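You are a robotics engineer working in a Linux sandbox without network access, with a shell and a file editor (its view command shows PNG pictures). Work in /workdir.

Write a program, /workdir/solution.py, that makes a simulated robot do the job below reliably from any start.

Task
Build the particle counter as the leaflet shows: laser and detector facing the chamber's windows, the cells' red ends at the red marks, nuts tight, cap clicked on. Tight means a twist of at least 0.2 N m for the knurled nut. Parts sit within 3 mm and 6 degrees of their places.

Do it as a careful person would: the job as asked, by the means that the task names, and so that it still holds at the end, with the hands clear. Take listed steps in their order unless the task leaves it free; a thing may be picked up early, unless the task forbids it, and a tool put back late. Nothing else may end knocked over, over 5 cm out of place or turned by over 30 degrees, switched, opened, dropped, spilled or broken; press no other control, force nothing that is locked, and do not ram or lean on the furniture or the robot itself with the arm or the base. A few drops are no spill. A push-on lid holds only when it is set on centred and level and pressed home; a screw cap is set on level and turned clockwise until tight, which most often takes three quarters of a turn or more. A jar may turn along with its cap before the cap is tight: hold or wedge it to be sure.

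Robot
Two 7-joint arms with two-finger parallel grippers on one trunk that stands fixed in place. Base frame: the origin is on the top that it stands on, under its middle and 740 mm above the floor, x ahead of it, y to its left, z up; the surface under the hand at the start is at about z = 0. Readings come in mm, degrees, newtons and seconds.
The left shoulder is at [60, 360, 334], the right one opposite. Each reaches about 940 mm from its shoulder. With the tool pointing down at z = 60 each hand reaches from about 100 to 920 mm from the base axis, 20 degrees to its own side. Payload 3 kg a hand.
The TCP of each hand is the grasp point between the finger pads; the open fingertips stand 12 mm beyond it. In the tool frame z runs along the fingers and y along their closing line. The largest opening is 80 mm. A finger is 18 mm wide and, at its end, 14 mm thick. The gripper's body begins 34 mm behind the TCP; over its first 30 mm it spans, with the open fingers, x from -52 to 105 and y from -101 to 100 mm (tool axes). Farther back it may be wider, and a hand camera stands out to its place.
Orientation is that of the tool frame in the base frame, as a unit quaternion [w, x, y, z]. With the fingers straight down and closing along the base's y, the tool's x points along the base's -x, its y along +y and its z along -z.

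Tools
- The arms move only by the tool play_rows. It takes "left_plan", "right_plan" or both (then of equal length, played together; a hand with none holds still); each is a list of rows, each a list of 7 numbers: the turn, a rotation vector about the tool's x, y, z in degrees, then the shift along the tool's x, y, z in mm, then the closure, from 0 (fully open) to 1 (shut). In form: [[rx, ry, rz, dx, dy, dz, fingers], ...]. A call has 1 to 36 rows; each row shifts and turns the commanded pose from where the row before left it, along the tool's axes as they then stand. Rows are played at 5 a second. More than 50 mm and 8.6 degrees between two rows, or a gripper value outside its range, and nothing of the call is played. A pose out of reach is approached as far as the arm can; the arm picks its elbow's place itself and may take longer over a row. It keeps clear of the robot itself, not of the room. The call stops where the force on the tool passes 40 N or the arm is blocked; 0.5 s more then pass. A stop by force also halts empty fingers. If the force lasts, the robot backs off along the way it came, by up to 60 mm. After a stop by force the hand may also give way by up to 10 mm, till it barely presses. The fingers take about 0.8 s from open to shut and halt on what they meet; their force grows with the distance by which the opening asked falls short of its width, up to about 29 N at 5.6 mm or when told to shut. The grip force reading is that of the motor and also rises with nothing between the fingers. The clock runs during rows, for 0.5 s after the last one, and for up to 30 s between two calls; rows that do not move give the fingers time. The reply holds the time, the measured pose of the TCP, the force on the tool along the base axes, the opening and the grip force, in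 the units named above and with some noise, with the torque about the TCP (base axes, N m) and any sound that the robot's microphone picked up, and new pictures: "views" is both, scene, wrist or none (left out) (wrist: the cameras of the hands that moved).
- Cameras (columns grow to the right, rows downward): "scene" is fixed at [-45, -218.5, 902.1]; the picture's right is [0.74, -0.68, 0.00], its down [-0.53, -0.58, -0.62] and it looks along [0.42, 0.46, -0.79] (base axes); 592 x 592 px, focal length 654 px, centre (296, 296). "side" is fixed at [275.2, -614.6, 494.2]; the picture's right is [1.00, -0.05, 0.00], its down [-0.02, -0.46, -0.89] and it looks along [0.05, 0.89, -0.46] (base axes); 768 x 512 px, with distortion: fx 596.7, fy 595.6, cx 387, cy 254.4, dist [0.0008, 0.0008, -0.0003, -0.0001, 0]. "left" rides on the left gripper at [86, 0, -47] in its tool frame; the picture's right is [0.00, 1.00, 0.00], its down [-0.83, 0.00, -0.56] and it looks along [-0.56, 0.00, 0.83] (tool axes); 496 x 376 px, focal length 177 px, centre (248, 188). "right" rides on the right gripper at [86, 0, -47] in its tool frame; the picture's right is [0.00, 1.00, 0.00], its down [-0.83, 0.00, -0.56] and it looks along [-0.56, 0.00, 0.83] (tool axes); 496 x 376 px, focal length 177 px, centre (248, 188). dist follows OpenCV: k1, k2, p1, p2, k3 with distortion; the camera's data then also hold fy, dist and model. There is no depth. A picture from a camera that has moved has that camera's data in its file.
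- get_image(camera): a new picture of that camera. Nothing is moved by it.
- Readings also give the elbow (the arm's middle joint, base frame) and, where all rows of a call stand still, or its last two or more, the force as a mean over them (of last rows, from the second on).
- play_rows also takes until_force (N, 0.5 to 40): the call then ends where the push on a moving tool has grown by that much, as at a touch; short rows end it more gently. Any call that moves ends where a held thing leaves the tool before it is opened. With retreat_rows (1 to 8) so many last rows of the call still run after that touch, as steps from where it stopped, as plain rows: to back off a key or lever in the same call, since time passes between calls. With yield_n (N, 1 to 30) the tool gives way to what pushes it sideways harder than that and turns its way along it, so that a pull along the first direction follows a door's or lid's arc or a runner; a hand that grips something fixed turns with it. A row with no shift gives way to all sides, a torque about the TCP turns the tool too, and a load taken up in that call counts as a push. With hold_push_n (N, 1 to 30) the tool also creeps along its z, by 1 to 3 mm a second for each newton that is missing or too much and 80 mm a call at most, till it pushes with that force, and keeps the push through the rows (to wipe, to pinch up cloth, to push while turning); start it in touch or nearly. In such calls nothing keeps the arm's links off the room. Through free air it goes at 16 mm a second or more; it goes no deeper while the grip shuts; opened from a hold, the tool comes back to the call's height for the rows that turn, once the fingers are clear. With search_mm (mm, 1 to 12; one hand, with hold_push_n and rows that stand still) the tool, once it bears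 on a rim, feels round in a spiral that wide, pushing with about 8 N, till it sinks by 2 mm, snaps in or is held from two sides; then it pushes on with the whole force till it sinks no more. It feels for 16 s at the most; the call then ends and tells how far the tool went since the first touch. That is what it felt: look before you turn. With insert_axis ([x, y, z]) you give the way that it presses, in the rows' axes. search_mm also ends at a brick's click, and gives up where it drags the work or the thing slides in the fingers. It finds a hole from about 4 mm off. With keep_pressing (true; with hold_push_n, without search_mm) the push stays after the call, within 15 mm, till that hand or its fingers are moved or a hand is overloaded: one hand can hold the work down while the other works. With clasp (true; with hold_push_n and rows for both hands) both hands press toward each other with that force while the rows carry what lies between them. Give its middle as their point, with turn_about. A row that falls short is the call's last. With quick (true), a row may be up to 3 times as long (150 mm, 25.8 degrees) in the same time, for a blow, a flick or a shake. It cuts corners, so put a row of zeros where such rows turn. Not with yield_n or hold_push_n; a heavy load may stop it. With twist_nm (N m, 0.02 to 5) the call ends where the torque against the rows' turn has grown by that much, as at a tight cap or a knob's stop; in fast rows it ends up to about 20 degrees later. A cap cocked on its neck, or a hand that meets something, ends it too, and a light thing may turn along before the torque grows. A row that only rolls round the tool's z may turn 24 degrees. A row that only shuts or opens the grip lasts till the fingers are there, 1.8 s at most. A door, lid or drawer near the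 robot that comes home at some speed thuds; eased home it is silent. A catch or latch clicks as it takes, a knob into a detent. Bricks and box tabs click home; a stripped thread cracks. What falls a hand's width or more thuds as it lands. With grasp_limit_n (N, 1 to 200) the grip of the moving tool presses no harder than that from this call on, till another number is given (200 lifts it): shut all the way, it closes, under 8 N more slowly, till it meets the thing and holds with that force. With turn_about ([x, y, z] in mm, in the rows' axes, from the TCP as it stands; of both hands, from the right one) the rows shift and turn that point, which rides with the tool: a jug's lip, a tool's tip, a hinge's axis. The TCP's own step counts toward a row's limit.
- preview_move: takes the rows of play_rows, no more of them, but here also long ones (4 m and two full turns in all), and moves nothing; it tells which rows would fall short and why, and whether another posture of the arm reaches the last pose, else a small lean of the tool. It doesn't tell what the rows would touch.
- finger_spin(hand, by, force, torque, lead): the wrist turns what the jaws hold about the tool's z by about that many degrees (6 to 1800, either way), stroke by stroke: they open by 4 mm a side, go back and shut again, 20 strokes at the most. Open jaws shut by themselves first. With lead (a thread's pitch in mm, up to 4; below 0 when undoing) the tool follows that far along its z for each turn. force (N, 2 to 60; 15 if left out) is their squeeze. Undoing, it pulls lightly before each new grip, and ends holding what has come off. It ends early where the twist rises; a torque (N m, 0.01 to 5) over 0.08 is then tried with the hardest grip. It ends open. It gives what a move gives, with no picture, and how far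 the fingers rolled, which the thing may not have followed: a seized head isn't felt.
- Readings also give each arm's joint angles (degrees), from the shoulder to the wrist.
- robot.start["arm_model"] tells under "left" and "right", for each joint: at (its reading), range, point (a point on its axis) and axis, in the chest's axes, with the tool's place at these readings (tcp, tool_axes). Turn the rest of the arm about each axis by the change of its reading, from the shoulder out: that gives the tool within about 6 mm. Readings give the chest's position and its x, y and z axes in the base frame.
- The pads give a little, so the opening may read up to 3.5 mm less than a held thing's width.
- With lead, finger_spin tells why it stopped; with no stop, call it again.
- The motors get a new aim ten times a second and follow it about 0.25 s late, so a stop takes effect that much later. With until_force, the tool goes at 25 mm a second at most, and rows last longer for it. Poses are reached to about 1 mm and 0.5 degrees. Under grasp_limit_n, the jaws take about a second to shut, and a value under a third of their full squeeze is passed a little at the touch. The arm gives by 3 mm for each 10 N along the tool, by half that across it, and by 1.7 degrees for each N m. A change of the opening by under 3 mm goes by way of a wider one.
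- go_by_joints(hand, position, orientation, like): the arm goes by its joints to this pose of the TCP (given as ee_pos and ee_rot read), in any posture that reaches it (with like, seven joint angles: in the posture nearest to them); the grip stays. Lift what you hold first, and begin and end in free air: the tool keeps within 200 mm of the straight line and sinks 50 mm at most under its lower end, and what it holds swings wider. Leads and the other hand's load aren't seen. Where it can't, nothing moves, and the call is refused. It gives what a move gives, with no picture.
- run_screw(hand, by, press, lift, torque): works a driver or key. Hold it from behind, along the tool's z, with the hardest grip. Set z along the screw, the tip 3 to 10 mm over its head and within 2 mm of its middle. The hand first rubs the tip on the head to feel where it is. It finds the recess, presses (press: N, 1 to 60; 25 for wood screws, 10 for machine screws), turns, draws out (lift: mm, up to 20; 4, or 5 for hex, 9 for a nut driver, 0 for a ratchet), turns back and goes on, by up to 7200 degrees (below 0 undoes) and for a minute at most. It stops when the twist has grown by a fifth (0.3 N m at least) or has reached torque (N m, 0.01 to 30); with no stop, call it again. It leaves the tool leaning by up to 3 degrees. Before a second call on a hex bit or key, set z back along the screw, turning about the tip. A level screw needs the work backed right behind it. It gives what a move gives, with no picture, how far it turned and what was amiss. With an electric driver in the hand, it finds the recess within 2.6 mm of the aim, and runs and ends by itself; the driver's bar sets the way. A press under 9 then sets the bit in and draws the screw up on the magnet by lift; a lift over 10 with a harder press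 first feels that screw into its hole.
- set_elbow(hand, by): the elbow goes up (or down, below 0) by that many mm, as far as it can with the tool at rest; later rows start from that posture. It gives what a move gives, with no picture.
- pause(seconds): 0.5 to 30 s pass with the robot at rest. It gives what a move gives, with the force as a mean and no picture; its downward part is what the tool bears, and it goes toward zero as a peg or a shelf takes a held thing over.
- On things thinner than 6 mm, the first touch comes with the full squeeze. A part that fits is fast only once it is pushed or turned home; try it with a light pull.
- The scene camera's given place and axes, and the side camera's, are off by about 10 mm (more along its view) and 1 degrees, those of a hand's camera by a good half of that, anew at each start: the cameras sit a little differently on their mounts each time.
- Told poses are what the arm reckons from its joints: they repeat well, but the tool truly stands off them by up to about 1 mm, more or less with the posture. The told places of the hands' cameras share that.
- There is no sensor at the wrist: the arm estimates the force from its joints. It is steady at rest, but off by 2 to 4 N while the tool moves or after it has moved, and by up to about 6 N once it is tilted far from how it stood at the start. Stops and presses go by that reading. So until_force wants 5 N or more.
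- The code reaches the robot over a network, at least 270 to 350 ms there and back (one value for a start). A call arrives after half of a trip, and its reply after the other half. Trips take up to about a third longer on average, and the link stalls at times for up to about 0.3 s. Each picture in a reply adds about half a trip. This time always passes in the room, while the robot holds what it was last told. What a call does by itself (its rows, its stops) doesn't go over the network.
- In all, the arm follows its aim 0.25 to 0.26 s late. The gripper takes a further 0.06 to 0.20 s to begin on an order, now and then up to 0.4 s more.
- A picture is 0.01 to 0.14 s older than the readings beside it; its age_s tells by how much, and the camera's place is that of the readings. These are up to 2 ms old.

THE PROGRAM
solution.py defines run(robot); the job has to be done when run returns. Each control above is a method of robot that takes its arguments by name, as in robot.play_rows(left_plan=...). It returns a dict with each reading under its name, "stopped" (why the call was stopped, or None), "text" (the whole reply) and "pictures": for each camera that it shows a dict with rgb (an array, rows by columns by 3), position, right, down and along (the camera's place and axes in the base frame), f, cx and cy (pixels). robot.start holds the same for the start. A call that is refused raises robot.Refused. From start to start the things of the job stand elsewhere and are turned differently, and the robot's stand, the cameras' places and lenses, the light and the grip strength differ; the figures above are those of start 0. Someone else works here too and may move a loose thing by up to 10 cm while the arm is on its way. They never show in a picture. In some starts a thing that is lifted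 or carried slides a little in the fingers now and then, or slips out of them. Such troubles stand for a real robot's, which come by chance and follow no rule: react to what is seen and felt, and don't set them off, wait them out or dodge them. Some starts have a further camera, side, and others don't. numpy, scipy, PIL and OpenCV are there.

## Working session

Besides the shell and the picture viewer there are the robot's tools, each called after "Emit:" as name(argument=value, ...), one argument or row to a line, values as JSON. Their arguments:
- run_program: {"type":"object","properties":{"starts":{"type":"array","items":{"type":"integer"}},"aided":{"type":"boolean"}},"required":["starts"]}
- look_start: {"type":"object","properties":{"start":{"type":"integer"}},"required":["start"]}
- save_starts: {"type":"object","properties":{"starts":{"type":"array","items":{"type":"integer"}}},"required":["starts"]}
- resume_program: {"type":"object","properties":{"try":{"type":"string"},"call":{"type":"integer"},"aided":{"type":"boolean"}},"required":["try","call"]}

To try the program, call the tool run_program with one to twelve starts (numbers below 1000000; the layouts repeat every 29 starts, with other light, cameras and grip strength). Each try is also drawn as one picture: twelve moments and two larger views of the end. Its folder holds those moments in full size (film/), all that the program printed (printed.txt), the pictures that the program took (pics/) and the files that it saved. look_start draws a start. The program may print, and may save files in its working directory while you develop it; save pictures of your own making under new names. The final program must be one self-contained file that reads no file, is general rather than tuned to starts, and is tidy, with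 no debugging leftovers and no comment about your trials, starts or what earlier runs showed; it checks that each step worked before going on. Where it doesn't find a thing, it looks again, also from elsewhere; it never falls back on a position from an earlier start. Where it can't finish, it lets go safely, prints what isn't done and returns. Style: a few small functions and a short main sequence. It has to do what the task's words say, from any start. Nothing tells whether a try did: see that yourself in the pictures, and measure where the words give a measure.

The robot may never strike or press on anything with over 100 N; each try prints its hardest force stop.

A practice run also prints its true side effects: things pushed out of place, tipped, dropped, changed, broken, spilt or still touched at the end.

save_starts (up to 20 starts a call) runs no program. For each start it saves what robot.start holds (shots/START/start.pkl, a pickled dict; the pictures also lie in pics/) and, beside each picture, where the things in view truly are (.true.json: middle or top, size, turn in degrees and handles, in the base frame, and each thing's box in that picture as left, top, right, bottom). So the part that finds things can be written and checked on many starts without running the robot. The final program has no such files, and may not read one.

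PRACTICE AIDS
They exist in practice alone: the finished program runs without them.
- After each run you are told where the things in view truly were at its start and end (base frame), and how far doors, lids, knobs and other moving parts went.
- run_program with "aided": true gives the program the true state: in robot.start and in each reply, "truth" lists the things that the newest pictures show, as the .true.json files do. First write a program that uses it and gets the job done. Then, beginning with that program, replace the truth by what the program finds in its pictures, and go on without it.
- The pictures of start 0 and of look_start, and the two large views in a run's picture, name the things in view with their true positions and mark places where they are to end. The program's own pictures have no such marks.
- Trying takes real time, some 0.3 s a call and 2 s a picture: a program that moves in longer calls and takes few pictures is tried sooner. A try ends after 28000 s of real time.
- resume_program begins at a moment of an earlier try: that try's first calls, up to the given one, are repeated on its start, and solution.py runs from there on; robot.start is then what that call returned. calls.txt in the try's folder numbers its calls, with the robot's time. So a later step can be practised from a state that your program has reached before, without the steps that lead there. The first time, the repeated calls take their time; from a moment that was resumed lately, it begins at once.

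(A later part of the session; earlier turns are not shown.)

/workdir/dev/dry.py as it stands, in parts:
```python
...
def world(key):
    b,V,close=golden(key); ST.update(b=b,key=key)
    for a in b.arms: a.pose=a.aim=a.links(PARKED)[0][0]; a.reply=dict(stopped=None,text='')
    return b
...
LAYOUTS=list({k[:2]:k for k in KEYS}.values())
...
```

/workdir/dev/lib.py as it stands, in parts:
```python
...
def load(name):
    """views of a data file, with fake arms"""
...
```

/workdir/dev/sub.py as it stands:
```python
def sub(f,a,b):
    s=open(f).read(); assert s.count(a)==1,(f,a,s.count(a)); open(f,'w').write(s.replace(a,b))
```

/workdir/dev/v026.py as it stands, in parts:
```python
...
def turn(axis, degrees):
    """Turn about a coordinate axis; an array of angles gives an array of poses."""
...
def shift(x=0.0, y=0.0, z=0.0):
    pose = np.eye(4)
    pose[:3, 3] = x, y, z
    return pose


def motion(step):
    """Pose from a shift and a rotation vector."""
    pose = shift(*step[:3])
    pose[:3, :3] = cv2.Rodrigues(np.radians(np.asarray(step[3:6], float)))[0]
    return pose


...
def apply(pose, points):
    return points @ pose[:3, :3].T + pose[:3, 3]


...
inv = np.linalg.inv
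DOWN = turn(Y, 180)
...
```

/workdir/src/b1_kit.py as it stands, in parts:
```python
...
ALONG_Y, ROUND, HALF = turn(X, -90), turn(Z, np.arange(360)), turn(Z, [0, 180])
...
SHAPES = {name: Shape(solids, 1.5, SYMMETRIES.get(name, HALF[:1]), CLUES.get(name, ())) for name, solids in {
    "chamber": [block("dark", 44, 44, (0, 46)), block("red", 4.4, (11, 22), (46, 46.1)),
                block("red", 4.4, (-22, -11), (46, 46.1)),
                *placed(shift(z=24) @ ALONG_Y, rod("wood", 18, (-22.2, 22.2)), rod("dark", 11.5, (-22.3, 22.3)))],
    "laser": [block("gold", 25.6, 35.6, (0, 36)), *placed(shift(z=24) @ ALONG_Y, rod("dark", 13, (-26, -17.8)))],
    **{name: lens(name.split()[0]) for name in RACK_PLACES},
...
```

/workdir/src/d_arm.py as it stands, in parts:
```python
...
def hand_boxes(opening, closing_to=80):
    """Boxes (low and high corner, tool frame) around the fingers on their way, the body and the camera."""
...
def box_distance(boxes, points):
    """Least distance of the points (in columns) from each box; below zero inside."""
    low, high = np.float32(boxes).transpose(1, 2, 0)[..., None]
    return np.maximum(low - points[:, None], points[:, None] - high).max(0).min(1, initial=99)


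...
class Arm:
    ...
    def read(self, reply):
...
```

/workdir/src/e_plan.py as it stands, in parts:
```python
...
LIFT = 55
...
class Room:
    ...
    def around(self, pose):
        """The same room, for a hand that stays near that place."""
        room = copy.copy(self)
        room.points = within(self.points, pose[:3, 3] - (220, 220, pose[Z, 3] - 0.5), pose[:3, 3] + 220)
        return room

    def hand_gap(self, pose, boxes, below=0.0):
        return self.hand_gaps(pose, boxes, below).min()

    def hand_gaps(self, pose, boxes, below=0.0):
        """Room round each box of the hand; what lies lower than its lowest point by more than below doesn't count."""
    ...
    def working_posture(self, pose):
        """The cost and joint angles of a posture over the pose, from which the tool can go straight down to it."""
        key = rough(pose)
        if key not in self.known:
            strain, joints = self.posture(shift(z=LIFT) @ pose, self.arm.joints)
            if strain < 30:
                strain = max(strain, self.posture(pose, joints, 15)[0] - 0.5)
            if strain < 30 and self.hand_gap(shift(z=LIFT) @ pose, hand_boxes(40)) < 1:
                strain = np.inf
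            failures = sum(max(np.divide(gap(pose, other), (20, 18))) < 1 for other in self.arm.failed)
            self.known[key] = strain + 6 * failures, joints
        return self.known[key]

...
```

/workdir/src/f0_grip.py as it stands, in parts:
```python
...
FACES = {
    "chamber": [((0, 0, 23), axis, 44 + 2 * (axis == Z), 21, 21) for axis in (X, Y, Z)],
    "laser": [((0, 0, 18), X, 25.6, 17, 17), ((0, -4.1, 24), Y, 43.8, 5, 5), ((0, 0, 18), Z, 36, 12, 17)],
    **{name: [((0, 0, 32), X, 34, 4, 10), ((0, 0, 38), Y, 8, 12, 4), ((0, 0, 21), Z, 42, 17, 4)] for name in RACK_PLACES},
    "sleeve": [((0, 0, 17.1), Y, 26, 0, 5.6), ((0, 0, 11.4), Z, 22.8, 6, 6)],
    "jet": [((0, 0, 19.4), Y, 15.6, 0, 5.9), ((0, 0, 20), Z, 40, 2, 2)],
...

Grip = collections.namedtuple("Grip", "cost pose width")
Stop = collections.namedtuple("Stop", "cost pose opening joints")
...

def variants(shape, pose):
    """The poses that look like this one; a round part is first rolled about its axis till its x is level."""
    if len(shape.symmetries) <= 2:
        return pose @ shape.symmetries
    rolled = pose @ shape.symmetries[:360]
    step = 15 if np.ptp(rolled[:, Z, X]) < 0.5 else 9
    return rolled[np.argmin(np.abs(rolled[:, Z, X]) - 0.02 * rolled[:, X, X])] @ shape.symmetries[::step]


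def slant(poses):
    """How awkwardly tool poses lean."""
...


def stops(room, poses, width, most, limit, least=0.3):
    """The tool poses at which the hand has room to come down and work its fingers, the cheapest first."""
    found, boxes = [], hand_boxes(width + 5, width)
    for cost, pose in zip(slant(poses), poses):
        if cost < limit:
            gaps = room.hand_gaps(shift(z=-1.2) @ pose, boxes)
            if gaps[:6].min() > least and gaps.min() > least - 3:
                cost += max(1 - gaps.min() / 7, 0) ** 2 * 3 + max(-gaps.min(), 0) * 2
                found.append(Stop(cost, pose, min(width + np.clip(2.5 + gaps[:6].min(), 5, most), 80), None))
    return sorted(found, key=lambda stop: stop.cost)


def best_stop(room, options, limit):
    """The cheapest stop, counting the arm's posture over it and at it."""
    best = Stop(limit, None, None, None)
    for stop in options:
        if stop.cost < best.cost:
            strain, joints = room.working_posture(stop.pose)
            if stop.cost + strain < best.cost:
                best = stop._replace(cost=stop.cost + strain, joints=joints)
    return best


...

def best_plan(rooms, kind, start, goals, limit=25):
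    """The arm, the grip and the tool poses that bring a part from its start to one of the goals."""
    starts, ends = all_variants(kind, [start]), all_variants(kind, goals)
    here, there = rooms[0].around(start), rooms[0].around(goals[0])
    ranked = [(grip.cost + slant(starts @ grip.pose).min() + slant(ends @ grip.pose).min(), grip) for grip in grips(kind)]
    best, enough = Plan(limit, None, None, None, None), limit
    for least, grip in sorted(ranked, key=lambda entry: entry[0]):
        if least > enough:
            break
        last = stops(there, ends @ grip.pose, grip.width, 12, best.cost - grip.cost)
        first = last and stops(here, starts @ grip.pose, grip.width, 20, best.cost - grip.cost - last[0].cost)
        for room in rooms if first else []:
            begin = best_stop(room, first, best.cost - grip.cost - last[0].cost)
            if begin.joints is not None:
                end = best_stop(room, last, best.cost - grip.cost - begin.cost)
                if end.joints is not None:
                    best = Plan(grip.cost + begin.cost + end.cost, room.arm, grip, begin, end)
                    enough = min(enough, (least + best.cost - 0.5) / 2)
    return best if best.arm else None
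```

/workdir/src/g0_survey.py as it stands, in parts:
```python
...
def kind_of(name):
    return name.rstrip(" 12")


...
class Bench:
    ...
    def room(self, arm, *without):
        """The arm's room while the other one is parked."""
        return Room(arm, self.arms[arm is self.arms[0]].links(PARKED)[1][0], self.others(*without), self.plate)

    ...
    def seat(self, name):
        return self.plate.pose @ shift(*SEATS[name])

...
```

```bash
cd /workdir; python - <<'E'
exec(open('dev/sub.py').read())
f='src/f0_grip.py'
s=open(f).read()
a=s.index('Grip = collections'); b=s.index('def variants(')
s=s[:a]+'''Grip = collections.namedtuple("Grip", "cost pose width face")
Stop = collections.namedtuple("Stop", "cost pose opening joints")
Plan = collections.namedtuple("Plan", "cost arm grip start end")


def covered(face, poses):
    """The share of a face's points that the pads cover, for tool poses."""
    u, _, z = np.moveaxis((face - poses[..., None, :3, 3]) @ poses[..., :3, :3], -1, 0)
    return (ndtr(8.5 - np.abs(u)) * ndtr(9 - np.abs(z - 2.5))).mean(-1)


def grips_on(middle, axis, width, *extents):
    """Grips on a pair of faces from all round: the best for each depth, as far as the pads still hold."""
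    frame = shift(*middle) @ (turn(Z, 90), np.eye(4), turn(X, 90))[axis]
    face = apply(frame, np.array([(u, 0, z) for u, z in itertools.product(*(np.linspace(-e, e, 11) for e in extents))]))
    offsets = np.array([[shift(aside, 0, -back) for aside in (0, -3, 3, -6, 6)] for back in np.arange(0, 33, 1.5)])
    leans = np.add.outer([0, 90, 180, 270], [0, 15, 25, 35, 45, 55, 65, 75]).ravel()
    poses = (frame @ turn(Y, leans) @ DOWN)[:, None, None] @ offsets
    held = covered(face, poses) / covered(face, poses).max()
    costs = 6 * (1 - held) ** 2 + 0.05 * np.arange(5) + 0.002 * np.abs(offsets[..., Z, 3] + 12) + 2.5 * (width < 10)
    useful = (held > 0.2) & (costs <= costs.min(-1, keepdims=True) + np.ptp(extents) * 0.1 * (np.arange(5) > 2))
    return [Grip(cost, pose, width, face) for cost, pose in zip(costs[useful], poses[useful])]


def is_clear_of(shape, grip):
    return box_distance(hand_boxes(grip.width + 3), apply(inv(grip.pose), shape.edge_points).T).min() > 0.8


@functools.lru_cache(None)
def grips(kind):
    """The ways to hold a part, as tool poses in its frame."""
    shape, found = SHAPES[kind], []
    for face in FACES[kind]:
        turned = inv(shift(*face[0])) @ shape.symmetries @ shift(*face[0])
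        flips = HALF[:1 if (turned[:, face[1], face[1]] < -0.99).any() else 2]
        found += [grip._replace(pose=grip.pose @ flip) for grip in grips_on(*face) for flip in flips]
    return [grip for grip in found if is_clear_of(shape, grip)]


'''+s[b:]
a=s.index('def stops('); b=s.index('def best_stop(')
s=s[:a]+'''def working_gaps(room, pose, width):
    """The room round the fingers and round the whole hand, as it comes down to the pose and shuts."""
    boxes = hand_boxes(width + 5, width)
    gaps = room.hand_gaps(shift(z=-1.2) @ pose, boxes)
    if gaps[:6].min() > -1 and gaps.min() > -4:
        gaps = np.minimum(gaps, room.hand_gaps(shift(z=LIFT) @ pose, boxes))
    return gaps[:6].min(), gaps.min()


def stops(room, poses, width, most, limit, least=0.3):
    """The tool poses at which the hand has room to work, the cheapest first; the body's margin may be used up."""
    found = []
    for cost, pose in zip(slant(poses), poses):
        if cost < limit:
            fingers, hand = working_gaps(room, pose, width)
            if min(fingers, hand + 3) > least:
                cost += max(1 - hand / 7, 0) ** 2 * 3 + max(-hand, 0) * 2
                found.append(Stop(cost, pose, min(width + np.clip(2.5 + fingers, 5, most), 80), None))
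    return sorted(found, key=lambda stop: stop.cost)


def tight_grips(room, kind, start):
    """For a part that is hemmed in: grips between the listed ones, shifted and turned for the most room."""
    shape, random, found = SHAPES[kind], np.random.default_rng(0), []
    starts, most = variants(shape, start), {grip.width: covered(grip.face, grip.pose) for grip in grips(kind) if grip.cost % 2.5 < 0.1}

    def ease(place, grip):
        fingers, hand = working_gaps(room, place @ grip.pose, grip.width)
        return min(fingers, hand + 2, 30 * (covered(grip.face, grip.pose) / most[grip.width] - 0.2), 30 - slant(place @ grip.pose))

    seeds = [(place, grip) for grip in grips(kind)[::2] for place in starts[slant(starts @ grip.pose) < 30]]
    seeds = {tuple((2 * (place @ grip.pose)[:3, Z]).round()) + ((place @ grip.pose)[Z, X] > 0,): (place, grip)
             for place, grip in sorted(seeds, key=lambda seed: ease(*seed))}
    for best in sorted(seeds.values(), key=lambda seed: -ease(*seed))[:10]:
        for scale in np.geomspace(2, 0.4, 8):
            place, grip = best
            turns = np.int32(random.normal(size=40) * 3 * scale) % 360 * (len(shape.symmetries) > 2)
            steps = random.normal(size=(40, 6)) * (1, 0, 1, 0, 2, 0) * scale
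            best = max(best, *((place @ shape.symmetries[k], grip._replace(pose=grip.pose @ motion(step)))
                               for k, step in zip(turns, steps)), key=lambda seed: ease(*seed))
        place, grip = best
        if ease(place, grip) > 0 and is_clear_of(shape, grip):
            found.append(grip._replace(cost=0, pose=inv(starts[0]) @ place @ grip.pose))
    return found


'''+s[b:]
s=s.replace('''def best_plan(rooms, kind, start, goals, limit=25):''','''def best_plan(rooms, kind, start, goals, ways, limit=25):''').replace('grip) for grip in grips(kind)]\n    best, enough','grip) for grip in ways]\n    best, enough')
open(f,'w').write(s)
sub('src/e_plan.py','''            if strain < 30 and self.hand_gap(shift(z=LIFT) @ pose, hand_boxes(40)) < 1:
                strain = np.inf
''','')
E
cat > dev/t50.py <<'E'
__name__='x'; exec(open('/workdir/dev/dry.py').read())
for lay,name in (('04','spacer 2'),('07','spacer 1'),('13','cell 2')):
  b=world([k for k in LAYOUTS if k[:2]==lay][0])
  for k,p in pickle.load(open(f'/workdir/dev/stuck_{lay}.pkl','rb')).items(): b.things[k].pose=p
  th=b.things[name]; rooms=[b.room(a,name) for a in b.arms]; here=rooms[0].around(th.pose); t0=time.process_time()
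  G=tight_grips(here,kind_of(name),th.pose); print(lay,len(G),time.process_time()-t0)
  for g in G:
    p=variants(th.shape,th.pose)[0]@g.pose; print('  gaps %.1f %.1f'%working_gaps(here,p,g.width),'z',p[:3,2].round(2),'xz %.2f yz %.2f'%tuple(p[2,:2]),(p[:3,3]-th.middle).round(1),['%.0f'%r.working_posture(p)[0] for r in rooms])
  pl=best_plan(rooms,kind_of(name),th.pose,[b.seat(name)],G); print(pl and (pl.arm.side,pl.start.cost,pl.end.cost))
E
python dev/t50.py
```

```text
04 7 4.138349303
  gaps 5.9 3.9 z [-0.22 -0.49 -0.84] xz -0.54 yz 0.00 [ 4.9 11.1 10.7] ['inf', 'inf']
  gaps 5.9 3.9 z [-0.21 -0.48 -0.85] xz -0.53 yz 0.00 [ 4.9 11.  10.5] ['inf', 'inf']
  gaps 2.7 0.6 z [-0.34 -0.69 -0.64] xz 0.77 yz -0.00 [ 3.   6.2 15.6] ['4', 'inf']
  gaps 2.9 1.2 z [-0.32 -0.66 -0.68] xz 0.74 yz -0.00 [ 3.3  6.8 14.6] ['5', 'inf']
  gaps 6.0 3.9 z [-0.22 -0.5  -0.84] xz -0.55 yz 0.00 [ 4.9 11.1 10.3] ['inf', 'inf']
  gaps 3.1 1.1 z [-0.32 -0.67 -0.67] xz 0.74 yz -0.00 [ 3.5  7.1 14.4] ['5', 'inf']
  gaps 10.5 -1.4 z [-0.33 -0.26 -0.91] xz -0.42 yz 0.00 [ 7.7  6.2 14.3] ['12', 'inf']
('left', np.float64(9.7285885251268), np.float64(4.095447116101657))
07 0 4.1515592340000005
None
13 8 5.4414534660000005
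  gaps 1.1 -0.5 z [-0.11 -0.52 -0.84] xz -0.44 yz -0.31 [ 0.6 10.8 12.7] ['1', '14']
  gaps 0.5 -1.6 z [-0.39 -0.01 -0.92] xz 0.11 yz -0.37 [ 3.2  5.5 11.9] ['1', 'inf']
  gaps 0.9 -1.2 z [-0.35 -0.13 -0.93] xz 0.00 yz 0.37 [ 4.   2.9 11.6] ['2', 'inf']
  gaps 1.1 -0.5 z [ 0.   -0.69 -0.72] xz 0.63 yz 0.29 [ 1.2  8.6 12.7] ['2', '9']
  gaps 1.2 -0.5 z [-0.05 -0.61 -0.79] xz -0.54 yz -0.29 [ 1.   9.3 12.8] ['2', '13']
  gaps 0.9 -0.5 z [ 0.08 -0.8  -0.6 ] xz 0.75 yz 0.29 [ 1.1  8.1 12. ] ['14', '4']
  gaps 0.6 -0.8 z [-0.17 -0.47 -0.87] xz -0.36 yz -0.34 [ 1.3 10.3 12.5] ['1', '13']
  gaps 0.2 -1.8 z [-0.46  0.28 -0.84] xz -0.38 yz 0.37 [ 7.8 -7.2 12.4] ['2', '11']
('left', np.float64(8.877238610868018), np.float64(4.830844545365587))
```

```bash
cd /workdir && wc -l src/*.py && cat src/f0_grip.py
```

```text
   90 src/a_geo.py
   34 src/b00_colours.py
  142 src/b05_shapes.py
  116 src/b1_kit.py
  150 src/c0_view.py
  241 src/c1_find.py
  178 src/d_arm.py
  177 src/e_plan.py
  155 src/f0_grip.py
  189 src/g0_survey.py
  275 src/h_do.py
   69 src/i_nuts.py
   20 src/k_run.py
 1836 total
# ---------------------------------------------------------------- grips
# Pairs of faces that the pads can hold: their middle, the part's axis that runs from one to the other,
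# their distance, and their half extents across that axis.

FACES = {
    "chamber": [((0, 0, 23), axis, 44 + 2 * (axis == Z), 21, 21) for axis in (X, Y, Z)],
    "laser": [((0, 0, 18), X, 25.6, 17, 17), ((0, -4.1, 24), Y, 43.8, 5, 5), ((0, 0, 18), Z, 36, 12, 17)],
    **{name: [((0, 0, 32), X, 34, 4, 10), ((0, 0, 38), Y, 8, 12, 4), ((0, 0, 21), Z, 42, 17, 4)] for name in RACK_PLACES},
    "sleeve": [((0, 0, 17.1), Y, 26, 0, 5.6), ((0, 0, 11.4), Z, 22.8, 6, 6)],
    "jet": [((0, 0, 19.4), Y, 15.6, 0, 5.9), ((0, 0, 20), Z, 40, 2, 2)],
    "cap": [((0, 0, 7), Y, 13.8, 0, 7)],
    "cell": [((0, 0, 9), X, 17.8, 12, 0), ((0, 0, 9), Y, 64, 5, 5)],
    "spacer": [((0, 0, 7), Y, 14.8, 0, 7)],
    "capsule": [((0, 0, 30), Y, 24.3, 0, 13), ((0, 0, 27.5), Z, 55, 2, 2)],
    "pump": [((0, 0, 13), X, 43.7, 11, 13), ((0, 0, 13), Y, 23.7, 16, 13), ((9.2, 0, 22), Z, 43.8, 8, 8)],
    "board": [((9, 0, 6.6), Y, 33.8, 10.7, 5.1), ((9, 5, 6.6), X, 21.4, 8, 5.1)],
    "nut": [((0, 0, 10), Y, 26.7, 0, 4), ((0, 0, 7), Z, 14.1, 6, 6)],
}

Grip = collections.namedtuple("Grip", "cost pose width face")
Stop = collections.namedtuple("Stop", "cost pose opening joints")
Plan = collections.namedtuple("Plan", "cost arm grip start end")


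def covered(face, poses):
    """The share of a face's points that the pads cover, for tool poses."""
    u, _, z = np.moveaxis((face - poses[..., None, :3, 3]) @ poses[..., :3, :3], -1, 0)
    return (ndtr(8.5 - np.abs(u)) * ndtr(9 - np.abs(z - 2.5))).mean(-1)


def grips_on(middle, axis, width, *extents):
    """Grips on a pair of faces from all round: the best for each depth, as far as the pads still hold."""
    frame = shift(*middle) @ (turn(Z, 90), np.eye(4), turn(X, 90))[axis]
    face = apply(frame, np.array([(u, 0, z) for u, z in itertools.product(*(np.linspace(-e, e, 11) for e in extents))]))
    offsets = np.array([[shift(aside, 0, -back) for aside in (0, -3, 3, -6, 6)] for back in np.arange(0, 33, 1.5)])
    leans = np.add.outer([0, 90, 180, 270], [0, 15, 25, 35, 45, 55, 65, 75]).ravel()
    poses = (frame @ turn(Y, leans) @ DOWN)[:, None, None] @ offsets
    held = covered(face, poses) / covered(face, poses).max()
    costs = 6 * (1 - held) ** 2 + 0.05 * np.arange(5) + 0.002 * np.abs(offsets[..., Z, 3] + 12) + 2.5 * (width < 10)
    useful = (held > 0.2) & (costs <= costs.min(-1, keepdims=True) + np.ptp(extents) * 0.1 * (np.arange(5) > 2))
    return [Grip(cost, pose, width, face) for cost, pose in zip(costs[useful], poses[useful])]


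def is_clear_of(shape, grip):
    return box_distance(hand_boxes(grip.width + 3), apply(inv(grip.pose), shape.edge_points).T).min() > 0.8


@functools.lru_cache(None)
def grips(kind):
    """The ways to hold a part, as tool poses in its frame."""
    shape, found = SHAPES[kind], []
    for face in FACES[kind]:
        turned = inv(shift(*face[0])) @ shape.symmetries @ shift(*face[0])
        flips = HALF[:1 if (turned[:, face[1], face[1]] < -0.99).any() else 2]
        found += [grip._replace(pose=grip.pose @ flip) for grip in grips_on(*face) for flip in flips]
    return [grip for grip in found if is_clear_of(shape, grip)]


def variants(shape, pose):
    """The poses that look like this one; a round part is first rolled about its axis till its x is level."""
    if len(shape.symmetries) <= 2:
        return pose @ shape.symmetries
    rolled = pose @ shape.symmetries[:360]
    step = 15 if np.ptp(rolled[:, Z, X]) < 0.5 else 9
    return rolled[np.argmin(np.abs(rolled[:, Z, X]) - 0.02 * rolled[:, X, X])] @ shape.symmetries[::step]


def slant(poses):
    """How awkwardly tool poses lean."""
    usable = (poses[..., Z, Z] < -0.36) & (np.abs(poses[..., Z, Y]) < 0.47)
    return np.where(usable, (1 + poses[..., Z, Z]) * 9 + 16 * poses[..., Z, Y] ** 2, np.inf)


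def working_gaps(room, pose, width):
    """The room round the fingers and round the whole hand, as it comes down to the pose and shuts."""
    boxes = hand_boxes(width + 5, width)
    gaps = room.hand_gaps(shift(z=-1.2) @ pose, boxes)
    if gaps[:6].min() > -1 and gaps.min() > -4:
        gaps = np.minimum(gaps, room.hand_gaps(shift(z=LIFT) @ pose, boxes))
    return gaps[:6].min(), gaps.min()


def stops(room, poses, width, most, limit, least=0.3):
    """The tool poses at which the hand has room to work, the cheapest first; the body's margin may be used up."""
    found = []
    for cost, pose in zip(slant(poses), poses):
        if cost < limit:
            fingers, hand = working_gaps(room, pose, width)
            if min(fingers, hand + 3) > least:
                cost += max(1 - hand / 7, 0) ** 2 * 3 + max(-hand, 0) * 2
                found.append(Stop(cost, pose, min(width + np.clip(2.5 + fingers, 5, most), 80), None))
    return sorted(found, key=lambda stop: stop.cost)


def tight_grips(room, kind, start):
    """For a part that is hemmed in: grips between the listed ones, shifted and turned for the most room."""
    shape, random, found = SHAPES[kind], np.random.default_rng(0), []
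    starts, most = variants(shape, start), {grip.width: covered(grip.face, grip.pose) for grip in grips(kind) if grip.cost % 2.5 < 0.1}

    def ease(place, grip):
        fingers, hand = working_gaps(room, place @ grip.pose, grip.width)
        return min(fingers, hand + 2, 30 * (covered(grip.face, grip.pose) / most[grip.width] - 0.2), 30 - slant(place @ grip.pose))

    seeds = [(place, grip) for grip in grips(kind)[::2] for place in starts[slant(starts @ grip.pose) < 30]]
    seeds = {tuple((2 * (place @ grip.pose)[:3, Z]).round()) + ((place @ grip.pose)[Z, X] > 0,): (place, grip)
             for place, grip in sorted(seeds, key=lambda seed: ease(*seed))}
    for best in sorted(seeds.values(), key=lambda seed: -ease(*seed))[:10]:
        for scale in np.geomspace(2, 0.4, 8):
            place, grip = best
            turns = np.int32(random.normal(size=40) * 3 * scale) % 360 * (len(shape.symmetries) > 2)
            steps = random.normal(size=(40, 6)) * (1, 0, 1, 0, 2, 0) * scale
            best = max(best, *((place @ shape.symmetries[k], grip._replace(pose=grip.pose @ motion(step)))
                               for k, step in zip(turns, steps)), key=lambda seed: ease(*seed))
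        place, grip = best
        if ease(place, grip) > 0 and is_clear_of(shape, grip):
            found.append(grip._replace(cost=0, pose=inv(starts[0]) @ place @ grip.pose))
    return found


def best_stop(room, options, limit):
    """The cheapest stop, counting the arm's posture over it and at it."""
    best = Stop(limit, None, None, None)
    for stop in options:
        if stop.cost < best.cost:
            strain, joints = room.working_posture(stop.pose)
            if stop.cost + strain < best.cost:
                best = stop._replace(cost=stop.cost + strain, joints=joints)
    return best


def all_variants(kind, poses):
    return np.vstack([variants(SHAPES[kind], pose) for pose in poses])


def best_plan(rooms, kind, start, goals, ways, limit=25):
    """The arm, the grip and the tool poses that bring a part from its start to one of the goals."""
    starts, ends = all_variants(kind, [start]), all_variants(kind, goals)
    here, there = rooms[0].around(start), rooms[0].around(goals[0])
    ranked = [(grip.cost + slant(starts @ grip.pose).min() + slant(ends @ grip.pose).min(), grip) for grip in ways]
    best, enough = Plan(limit, None, None, None, None), limit
    for least, grip in sorted(ranked, key=lambda entry: entry[0]):
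        if least > enough:
            break
        last = stops(there, ends @ grip.pose, grip.width, 12, best.cost - grip.cost)
        first = last and stops(here, starts @ grip.pose, grip.width, 20, best.cost - grip.cost - last[0].cost)
        for room in rooms if first else []:
            begin = best_stop(room, first, best.cost - grip.cost - last[0].cost)
            if begin.joints is not None:
                end = best_stop(room, last, best.cost - grip.cost - begin.cost)
                if end.joints is not None:
                    best = Plan(grip.cost + begin.cost + end.cost, room.arm, grip, begin, end)
                    enough = min(enough, (least + best.cost - 0.5) / 2)
    return best if best.arm else None
```

```bash
cd /workdir && cat src/h_do.py src/k_run.py
```

```text
# ---------------------------------------------------------------- handling

STILL = np.zeros(6)


def confirm(bench, name, view):
    """Measures a part anew where it is thought to be."""
    thing, others = bench.things[name], bench.others(name)
    view.expect(others)
    found = polish([view], thing, others)
    log(name, "seen", found.score, step_of(inv(thing.pose) @ thing.shape.nearest(found.pose, thing.pose)), view=view, thing=found)
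    if found.score < min(0.25, 0.5 * thing.score):
        raise Lost(name)
    thing.pose = thing.shape.nearest(found.pose, thing.pose)


def as_seen(bench, view, pose):
    """A pose on the base plate, shifted as the plate is in this picture."""
    plate = Thing(PLATE, bench.plate.pose)
    fit([view], plate, bench.others("plate"), (1, 1, 1, 0.1, 0.1, 0.2), (2.5, 1.5))
    return shift(*(plate.pose @ inv(bench.plate.pose) @ pose - pose)[:2, 3]) @ pose


def hover(bench, arm, stop, boxes, *without):
    """Brings the tool over the stop."""
    pose = shift(z=LIFT) @ stop.pose
    bench.park(bench.arms[arm is bench.arms[0]])
    try:
        if max(gap(arm.pose, pose)) > 12 or not arm.slide(pose):
            bench.room(arm, *without).travel(stop.joints, pose, boxes)
    except NoWay:
        arm.failed.append(stop.pose)
        raise


class Hold:
    """A part in a hand."""

    def __init__(self, bench, name, plan):
        self.bench, self.name, self.thing = bench, name, bench.things[name]
        self.arm, self.width, self.pose = plan.arm, plan.grip.width, inv(plan.grip.pose)
        self.end, self.clicked = plan.end, False

    def check(self):
        """Follows the part while the fingers show that it is between them."""
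        self.thing.pose = self.arm.pose @ self.pose
        self.clicked |= "snap" in self.arm.reply["text"]
        if not -4 < self.arm.opening - self.width < 2.5:
            log(self.name, "not in the hand", self.arm.opening - self.width)
            raise Lost(self.name)

    def take(self, stop):
        """Grips the part and lifts it; tells whether it lay close enough to where the grip was planned for."""
        arm, before = self.arm, self.thing.pose
        hover(self.bench, arm, stop, hand_boxes(arm.opening))
        confirm(self.bench, self.name, arm.picture(stop.opening))
        grasp = self.thing.pose @ inv(before) @ stop.pose
        if max(np.divide(gap(grasp, stop.pose), (3, 5))) > 1:
            return False
        arrived = arm.slide(grasp, 25, until_force=10)
        log(self.name, arm.side, "down", arm.reply["stopped"], step_of(inv(grasp) @ arm.pose), "slant", grasp[Z, Z])
        if not arrived:
            arm.failed.append(stop.pose)
            raise Lost(self.name)
        arm.open_to(0)
        self.pose = motion(step_of(inv(arm.pose) @ grasp) * (1, 0, 1, 0, 1, 0)) @ self.pose
        log(self.name, "shut", arm.opening - self.width, step_of(inv(grasp) @ arm.pose), arm.force)
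        self.check()
        arm.slide(shift(z=LIFT) @ grasp, 60)
        log(self.name, "lifted", arm.reply["stopped"], arm.opening - self.width)
        self.check()
        return True

    def look(self):
        """Sees whether the part has slid in the fingers; gives the picture, or None if it has."""
        view, others = self.arm.picture(), self.bench.others(self.name)
        self.check()
        view.expect(others)
        tool = view.pose @ inv(self.arm.mount)
        tries = [Thing(self.thing.shape, tool @ shift(*down * -tool[Z, :3]) @ turn(Y, tilt) @ self.pose)
                 for down, tilt in itertools.product((0, 4, 8), (0, -10, 10))]
        for thing in tries:
            fit([view], thing, others, (3, 0.2, 3, 0.2, 8, 0.2), (4, 2.5, 1.5), tool)
            thing.score = support([view], thing, others)
        found = max(tries, key=lambda thing: thing.score + 0.05 * (thing is tries[0]))
        middle = shift(*apply(self.pose, self.thing.shape.middle))
        slid = step_of(inv(middle) @ inv(tool) @ found.pose @ inv(self.pose) @ middle)
        still = support([view], Thing(self.thing.shape, tool @ self.pose), others)
        log(self.name, "in hand", still, tries[0].score, found.score, slid, view=view, thing=found)
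        if found.score > still + 0.1 and (norm(slid[:3]) > 2.5 or norm(slid[3:]) > 5):
            self.pose = inv(tool) @ found.pose
            log(self.name, "SLID")
            return None
        return view

    def bring(self, goals):
        """Carries the part over the best of the goals; gives the stop, the goal and a picture."""
        for _ in range(6):
            room = self.bench.room(self.arm, self.name)
            poses = all_variants(kind_of(self.name), goals) @ inv(self.pose)
            stop = best_stop(room, stops(room.around(goals[0]), poses, self.width, 12, 30, -0.9), 30)
            if stop.joints is None:
                break
            body = apply(self.pose, self.thing.shape.corners)
            try:
                hover(self.bench, self.arm, stop, np.vstack([hand_boxes(self.width), [[body.min(0), body.max(0)]]]), self.name)
            except NoWay:
                continue
            finally:
                self.check()
            view = self.look()
            if view:
                return stop, stop.pose @ self.pose, view
        raise NoWay("the %s cannot be set down as it is held" % self.name)

    def lower(self, goal):
        """Lowers the part till it bears on something; gives how far it is then above the goal."""
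        self.arm.slide(shift(z=32) @ goal @ inv(self.pose), 60)
        self.arm.slide(shift(z=-5) @ goal @ inv(self.pose), 15, until_force=8)
        self.check()
        log(self.name, "lowered", self.arm.reply["stopped"], (self.thing.pose - goal)[:3, 3], self.arm.force, heard(self.arm))
        return self.thing.pose[Z, 3] - goal[Z, 3]

    def press(self, goal, force, **options):
        """Pushes the part down; gives how far it is then above the goal."""
        self.arm.play([STILL] * 10, hold_push_n=force, insert_axis=(-self.arm.pose[Z, :3]).tolist(), **options)
        self.arm.aim = self.arm.pose
        self.check()
        log(self.name, "pressed", self.arm.reply["stopped"], (self.thing.pose - goal)[:3, 3], self.arm.force, heard(self.arm))
        return self.thing.pose[Z, 3] - goal[Z, 3]

    def release(self, stop, goal):
        self.arm.open_to(stop.opening)
        self.arm.slide(shift(z=LIFT) @ self.arm.pose, 80)
        self.thing.pose = goal
        confirm(self.bench, self.name, self.arm.picture())

    def set_down(self, choices):
        """Puts the part on the table, at the first list of poses that the arm can get to."""
        for goals in choices:
            with contextlib.suppress(NoWay):
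                stop, goal, _ = self.bring(goals)
                self.lower(goal)
                return self.release(stop, goal)
        raise Trouble("the %s cannot be set down" % self.name)

    def insert(self):
        """Puts the part into its seat; the cap has to click."""
        for _ in range(3):
            stop, goal, view = self.bring([self.bench.seat(self.name)])
            aim = as_seen(self.bench, view, goal)
            log(self.name, "seat", (aim - goal)[:3, 3], "slant", stop.pose[Z, Z])
            home = self.lower(aim) < 2 or self.press(aim, 12, search_mm=5) < 3
            if self.name == "cap":
                home = self.clicked or self.press(aim, 22) < 3 and self.clicked
            if home:
                return self.release(stop, goal)
            self.arm.failed.append(stop.pose)
            self.arm.slide(shift(z=LIFT) @ stop.pose, 40)
        raise NoWay("the %s does not go into its seat" % self.name)


def plan_for(bench, name, start, goals):
    return best_plan([bench.room(arm, name) for arm in bench.arms], kind_of(name), start, goals)


def take(bench, name, goals):
    """Picks the part with a grip that suits one of the goals; None if there is no such grip."""
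    for _ in range(10):
        plan = plan_for(bench, name, bench.things[name].pose, goals)
        if plan is None:
            log(name, "no plan")
            return None
        log(name, "plan", plan.arm.side, plan.grip.cost, plan.start.cost, plan.end.cost)
        hold = Hold(bench, name, plan)
        with contextlib.suppress(NoWay):
            if hold.take(plan.start):
                return hold
    return None


def parking(bench, name):
    """Lists of poses on free spots: upright ones first, then those from which the part can be seated or stood up."""
    ways, spots = rests(bench.things[name].shape, True), bench.free_spots(name)
    upright = ways[:, Z, Z] > 0.9
    yield from (spot @ ways[upright] for spot in spots)
    for spot, is_last_step in itertools.product(spots[:2], (True, False)):
        goals = [bench.seat(name)] if is_last_step else spot @ ways[upright]
        poses = [pose for pose in spot @ ways[~upright] if plan_for(bench, name, pose, goals)]
        yield from [np.array(poses)] if poses else []


def move_aside(bench, name):
    """Sets a part on a free spot, upright if possible; tells whether it could be gripped for that."""
    for goals in parking(bench, name):
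        hold = take(bench, name, goals)
        if hold:
            bench.moves[name] += 1
            hold.set_down(itertools.chain([goals], parking(bench, name)))
            return True
    return False


def let_go(bench):
    """Sets down whatever a hand holds, and takes the hands out of the low room."""
    for arm in bench.arms:
        if arm.closure == 1 and arm.opening > 5:
            arm.slide(shift(z=15 - arm.pose[Z, 3]) @ arm.pose, 25, until_force=8)
        if arm.closure == 1:
            arm.open_to(arm.opening + 6)
        if arm.pose[Z, 3] < 90:
            arm.slide(shift(z=90 - arm.pose[Z, 3]) @ arm.pose, 60)


def persist(bench, step, name):
    """Repeats a step till it tells that it is done, and finds the parts that get lost on the way."""
    for arm in bench.arms:
        arm.failed.clear()
    for _ in range(8):
        try:
            if step(bench, name):
                return
        except Trouble as trouble:
            log(name, "TROUBLE", type(trouble).__name__, trouble)
            let_go(bench)
            bench.locate(trouble.args[0] if isinstance(trouble, Lost) else name)
    raise Trouble("the %s does not get to its place" % name)


def clear_away(bench, name):
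    """Moves a part that stands on the base plate, or so close to it that the parts before it would shut it in."""
    thing, later = bench.things[name], copy.copy(bench)
    later.things = bench.things | {other: Thing(shape_of(other), bench.seat(other)) for other in ORDER[:ORDER.index(name)]}
    outside = (np.abs(thing.middle - bench.plate.middle)[:2] - SLAB.corners.max(0)[:2]).max()
    in_the_way = outside < 3 or outside < 100 and not (plan_for(later, name, thing.pose, [bench.seat(name)])
                                                       or plan_for(later, name, thing.pose, next(parking(later, name))))
    if in_the_way:
        move_aside(bench, name)
    return True


def is_seated(bench, name):
    thing, seat = bench.things[name], bench.seat(name)
    return norm(thing.middle - apply(seat, thing.shape.middle)) < 2.5 and thing.shape.angle_between(thing.pose, seat) < 5


def make_room(bench, name):
    """Moves the part to a free spot, or else a loose part that stands close to it or to its seat."""
    places = np.array([bench.things[name].middle, bench.seat(name)[:3, 3]])
    apart = {other: norm(places - bench.things[other].middle).min() for other in ORDER[ORDER.index(name):]}
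    near = sorted((other for other in apart if apart[other] < 110), key=lambda other: apart[other] + 60 * bench.moves[other])
    if not any(move_aside(bench, other) for other in near):
        raise Trouble("the %s cannot be gripped" % name)


def install(bench, name):
    """Brings a part to its seat, by way of a free spot if need be; tells whether it is seen there."""
    if is_seated(bench, name):
        bench.things[name].pose = bench.seat(name)
        return True
    hold = take(bench, name, [bench.seat(name)])
    if not hold:
        make_room(bench, name)
        return False
    try:
        hold.insert()
    except NoWay:
        hold.arm.failed.append(hold.end.pose)
        hold.set_down(parking(bench, name))
        return False
    if not is_seated(bench, name):
        raise Lost(name)
    return install(bench, name)


# ---------------------------------------------------------------- the job

def run(robot):
    bench, undone = Bench(robot), list(SEATS)
    try:
        bench.survey()
        for name in SEATS:
            with contextlib.suppress(Trouble):
                persist(bench, clear_away, name)
        for name in SEATS:
            persist(bench, install, name)
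            if kind_of(name) == "nut":
                persist(bench, tighten, name)
            undone.remove(name)
    except (Trouble, robot.Refused) as trouble:
        print("Not done: %s (%s)." % (", ".join(undone), trouble))
    with contextlib.suppress(Trouble, robot.Refused):
        let_go(bench)
        for arm in bench.arms:
            bench.park(arm)
```

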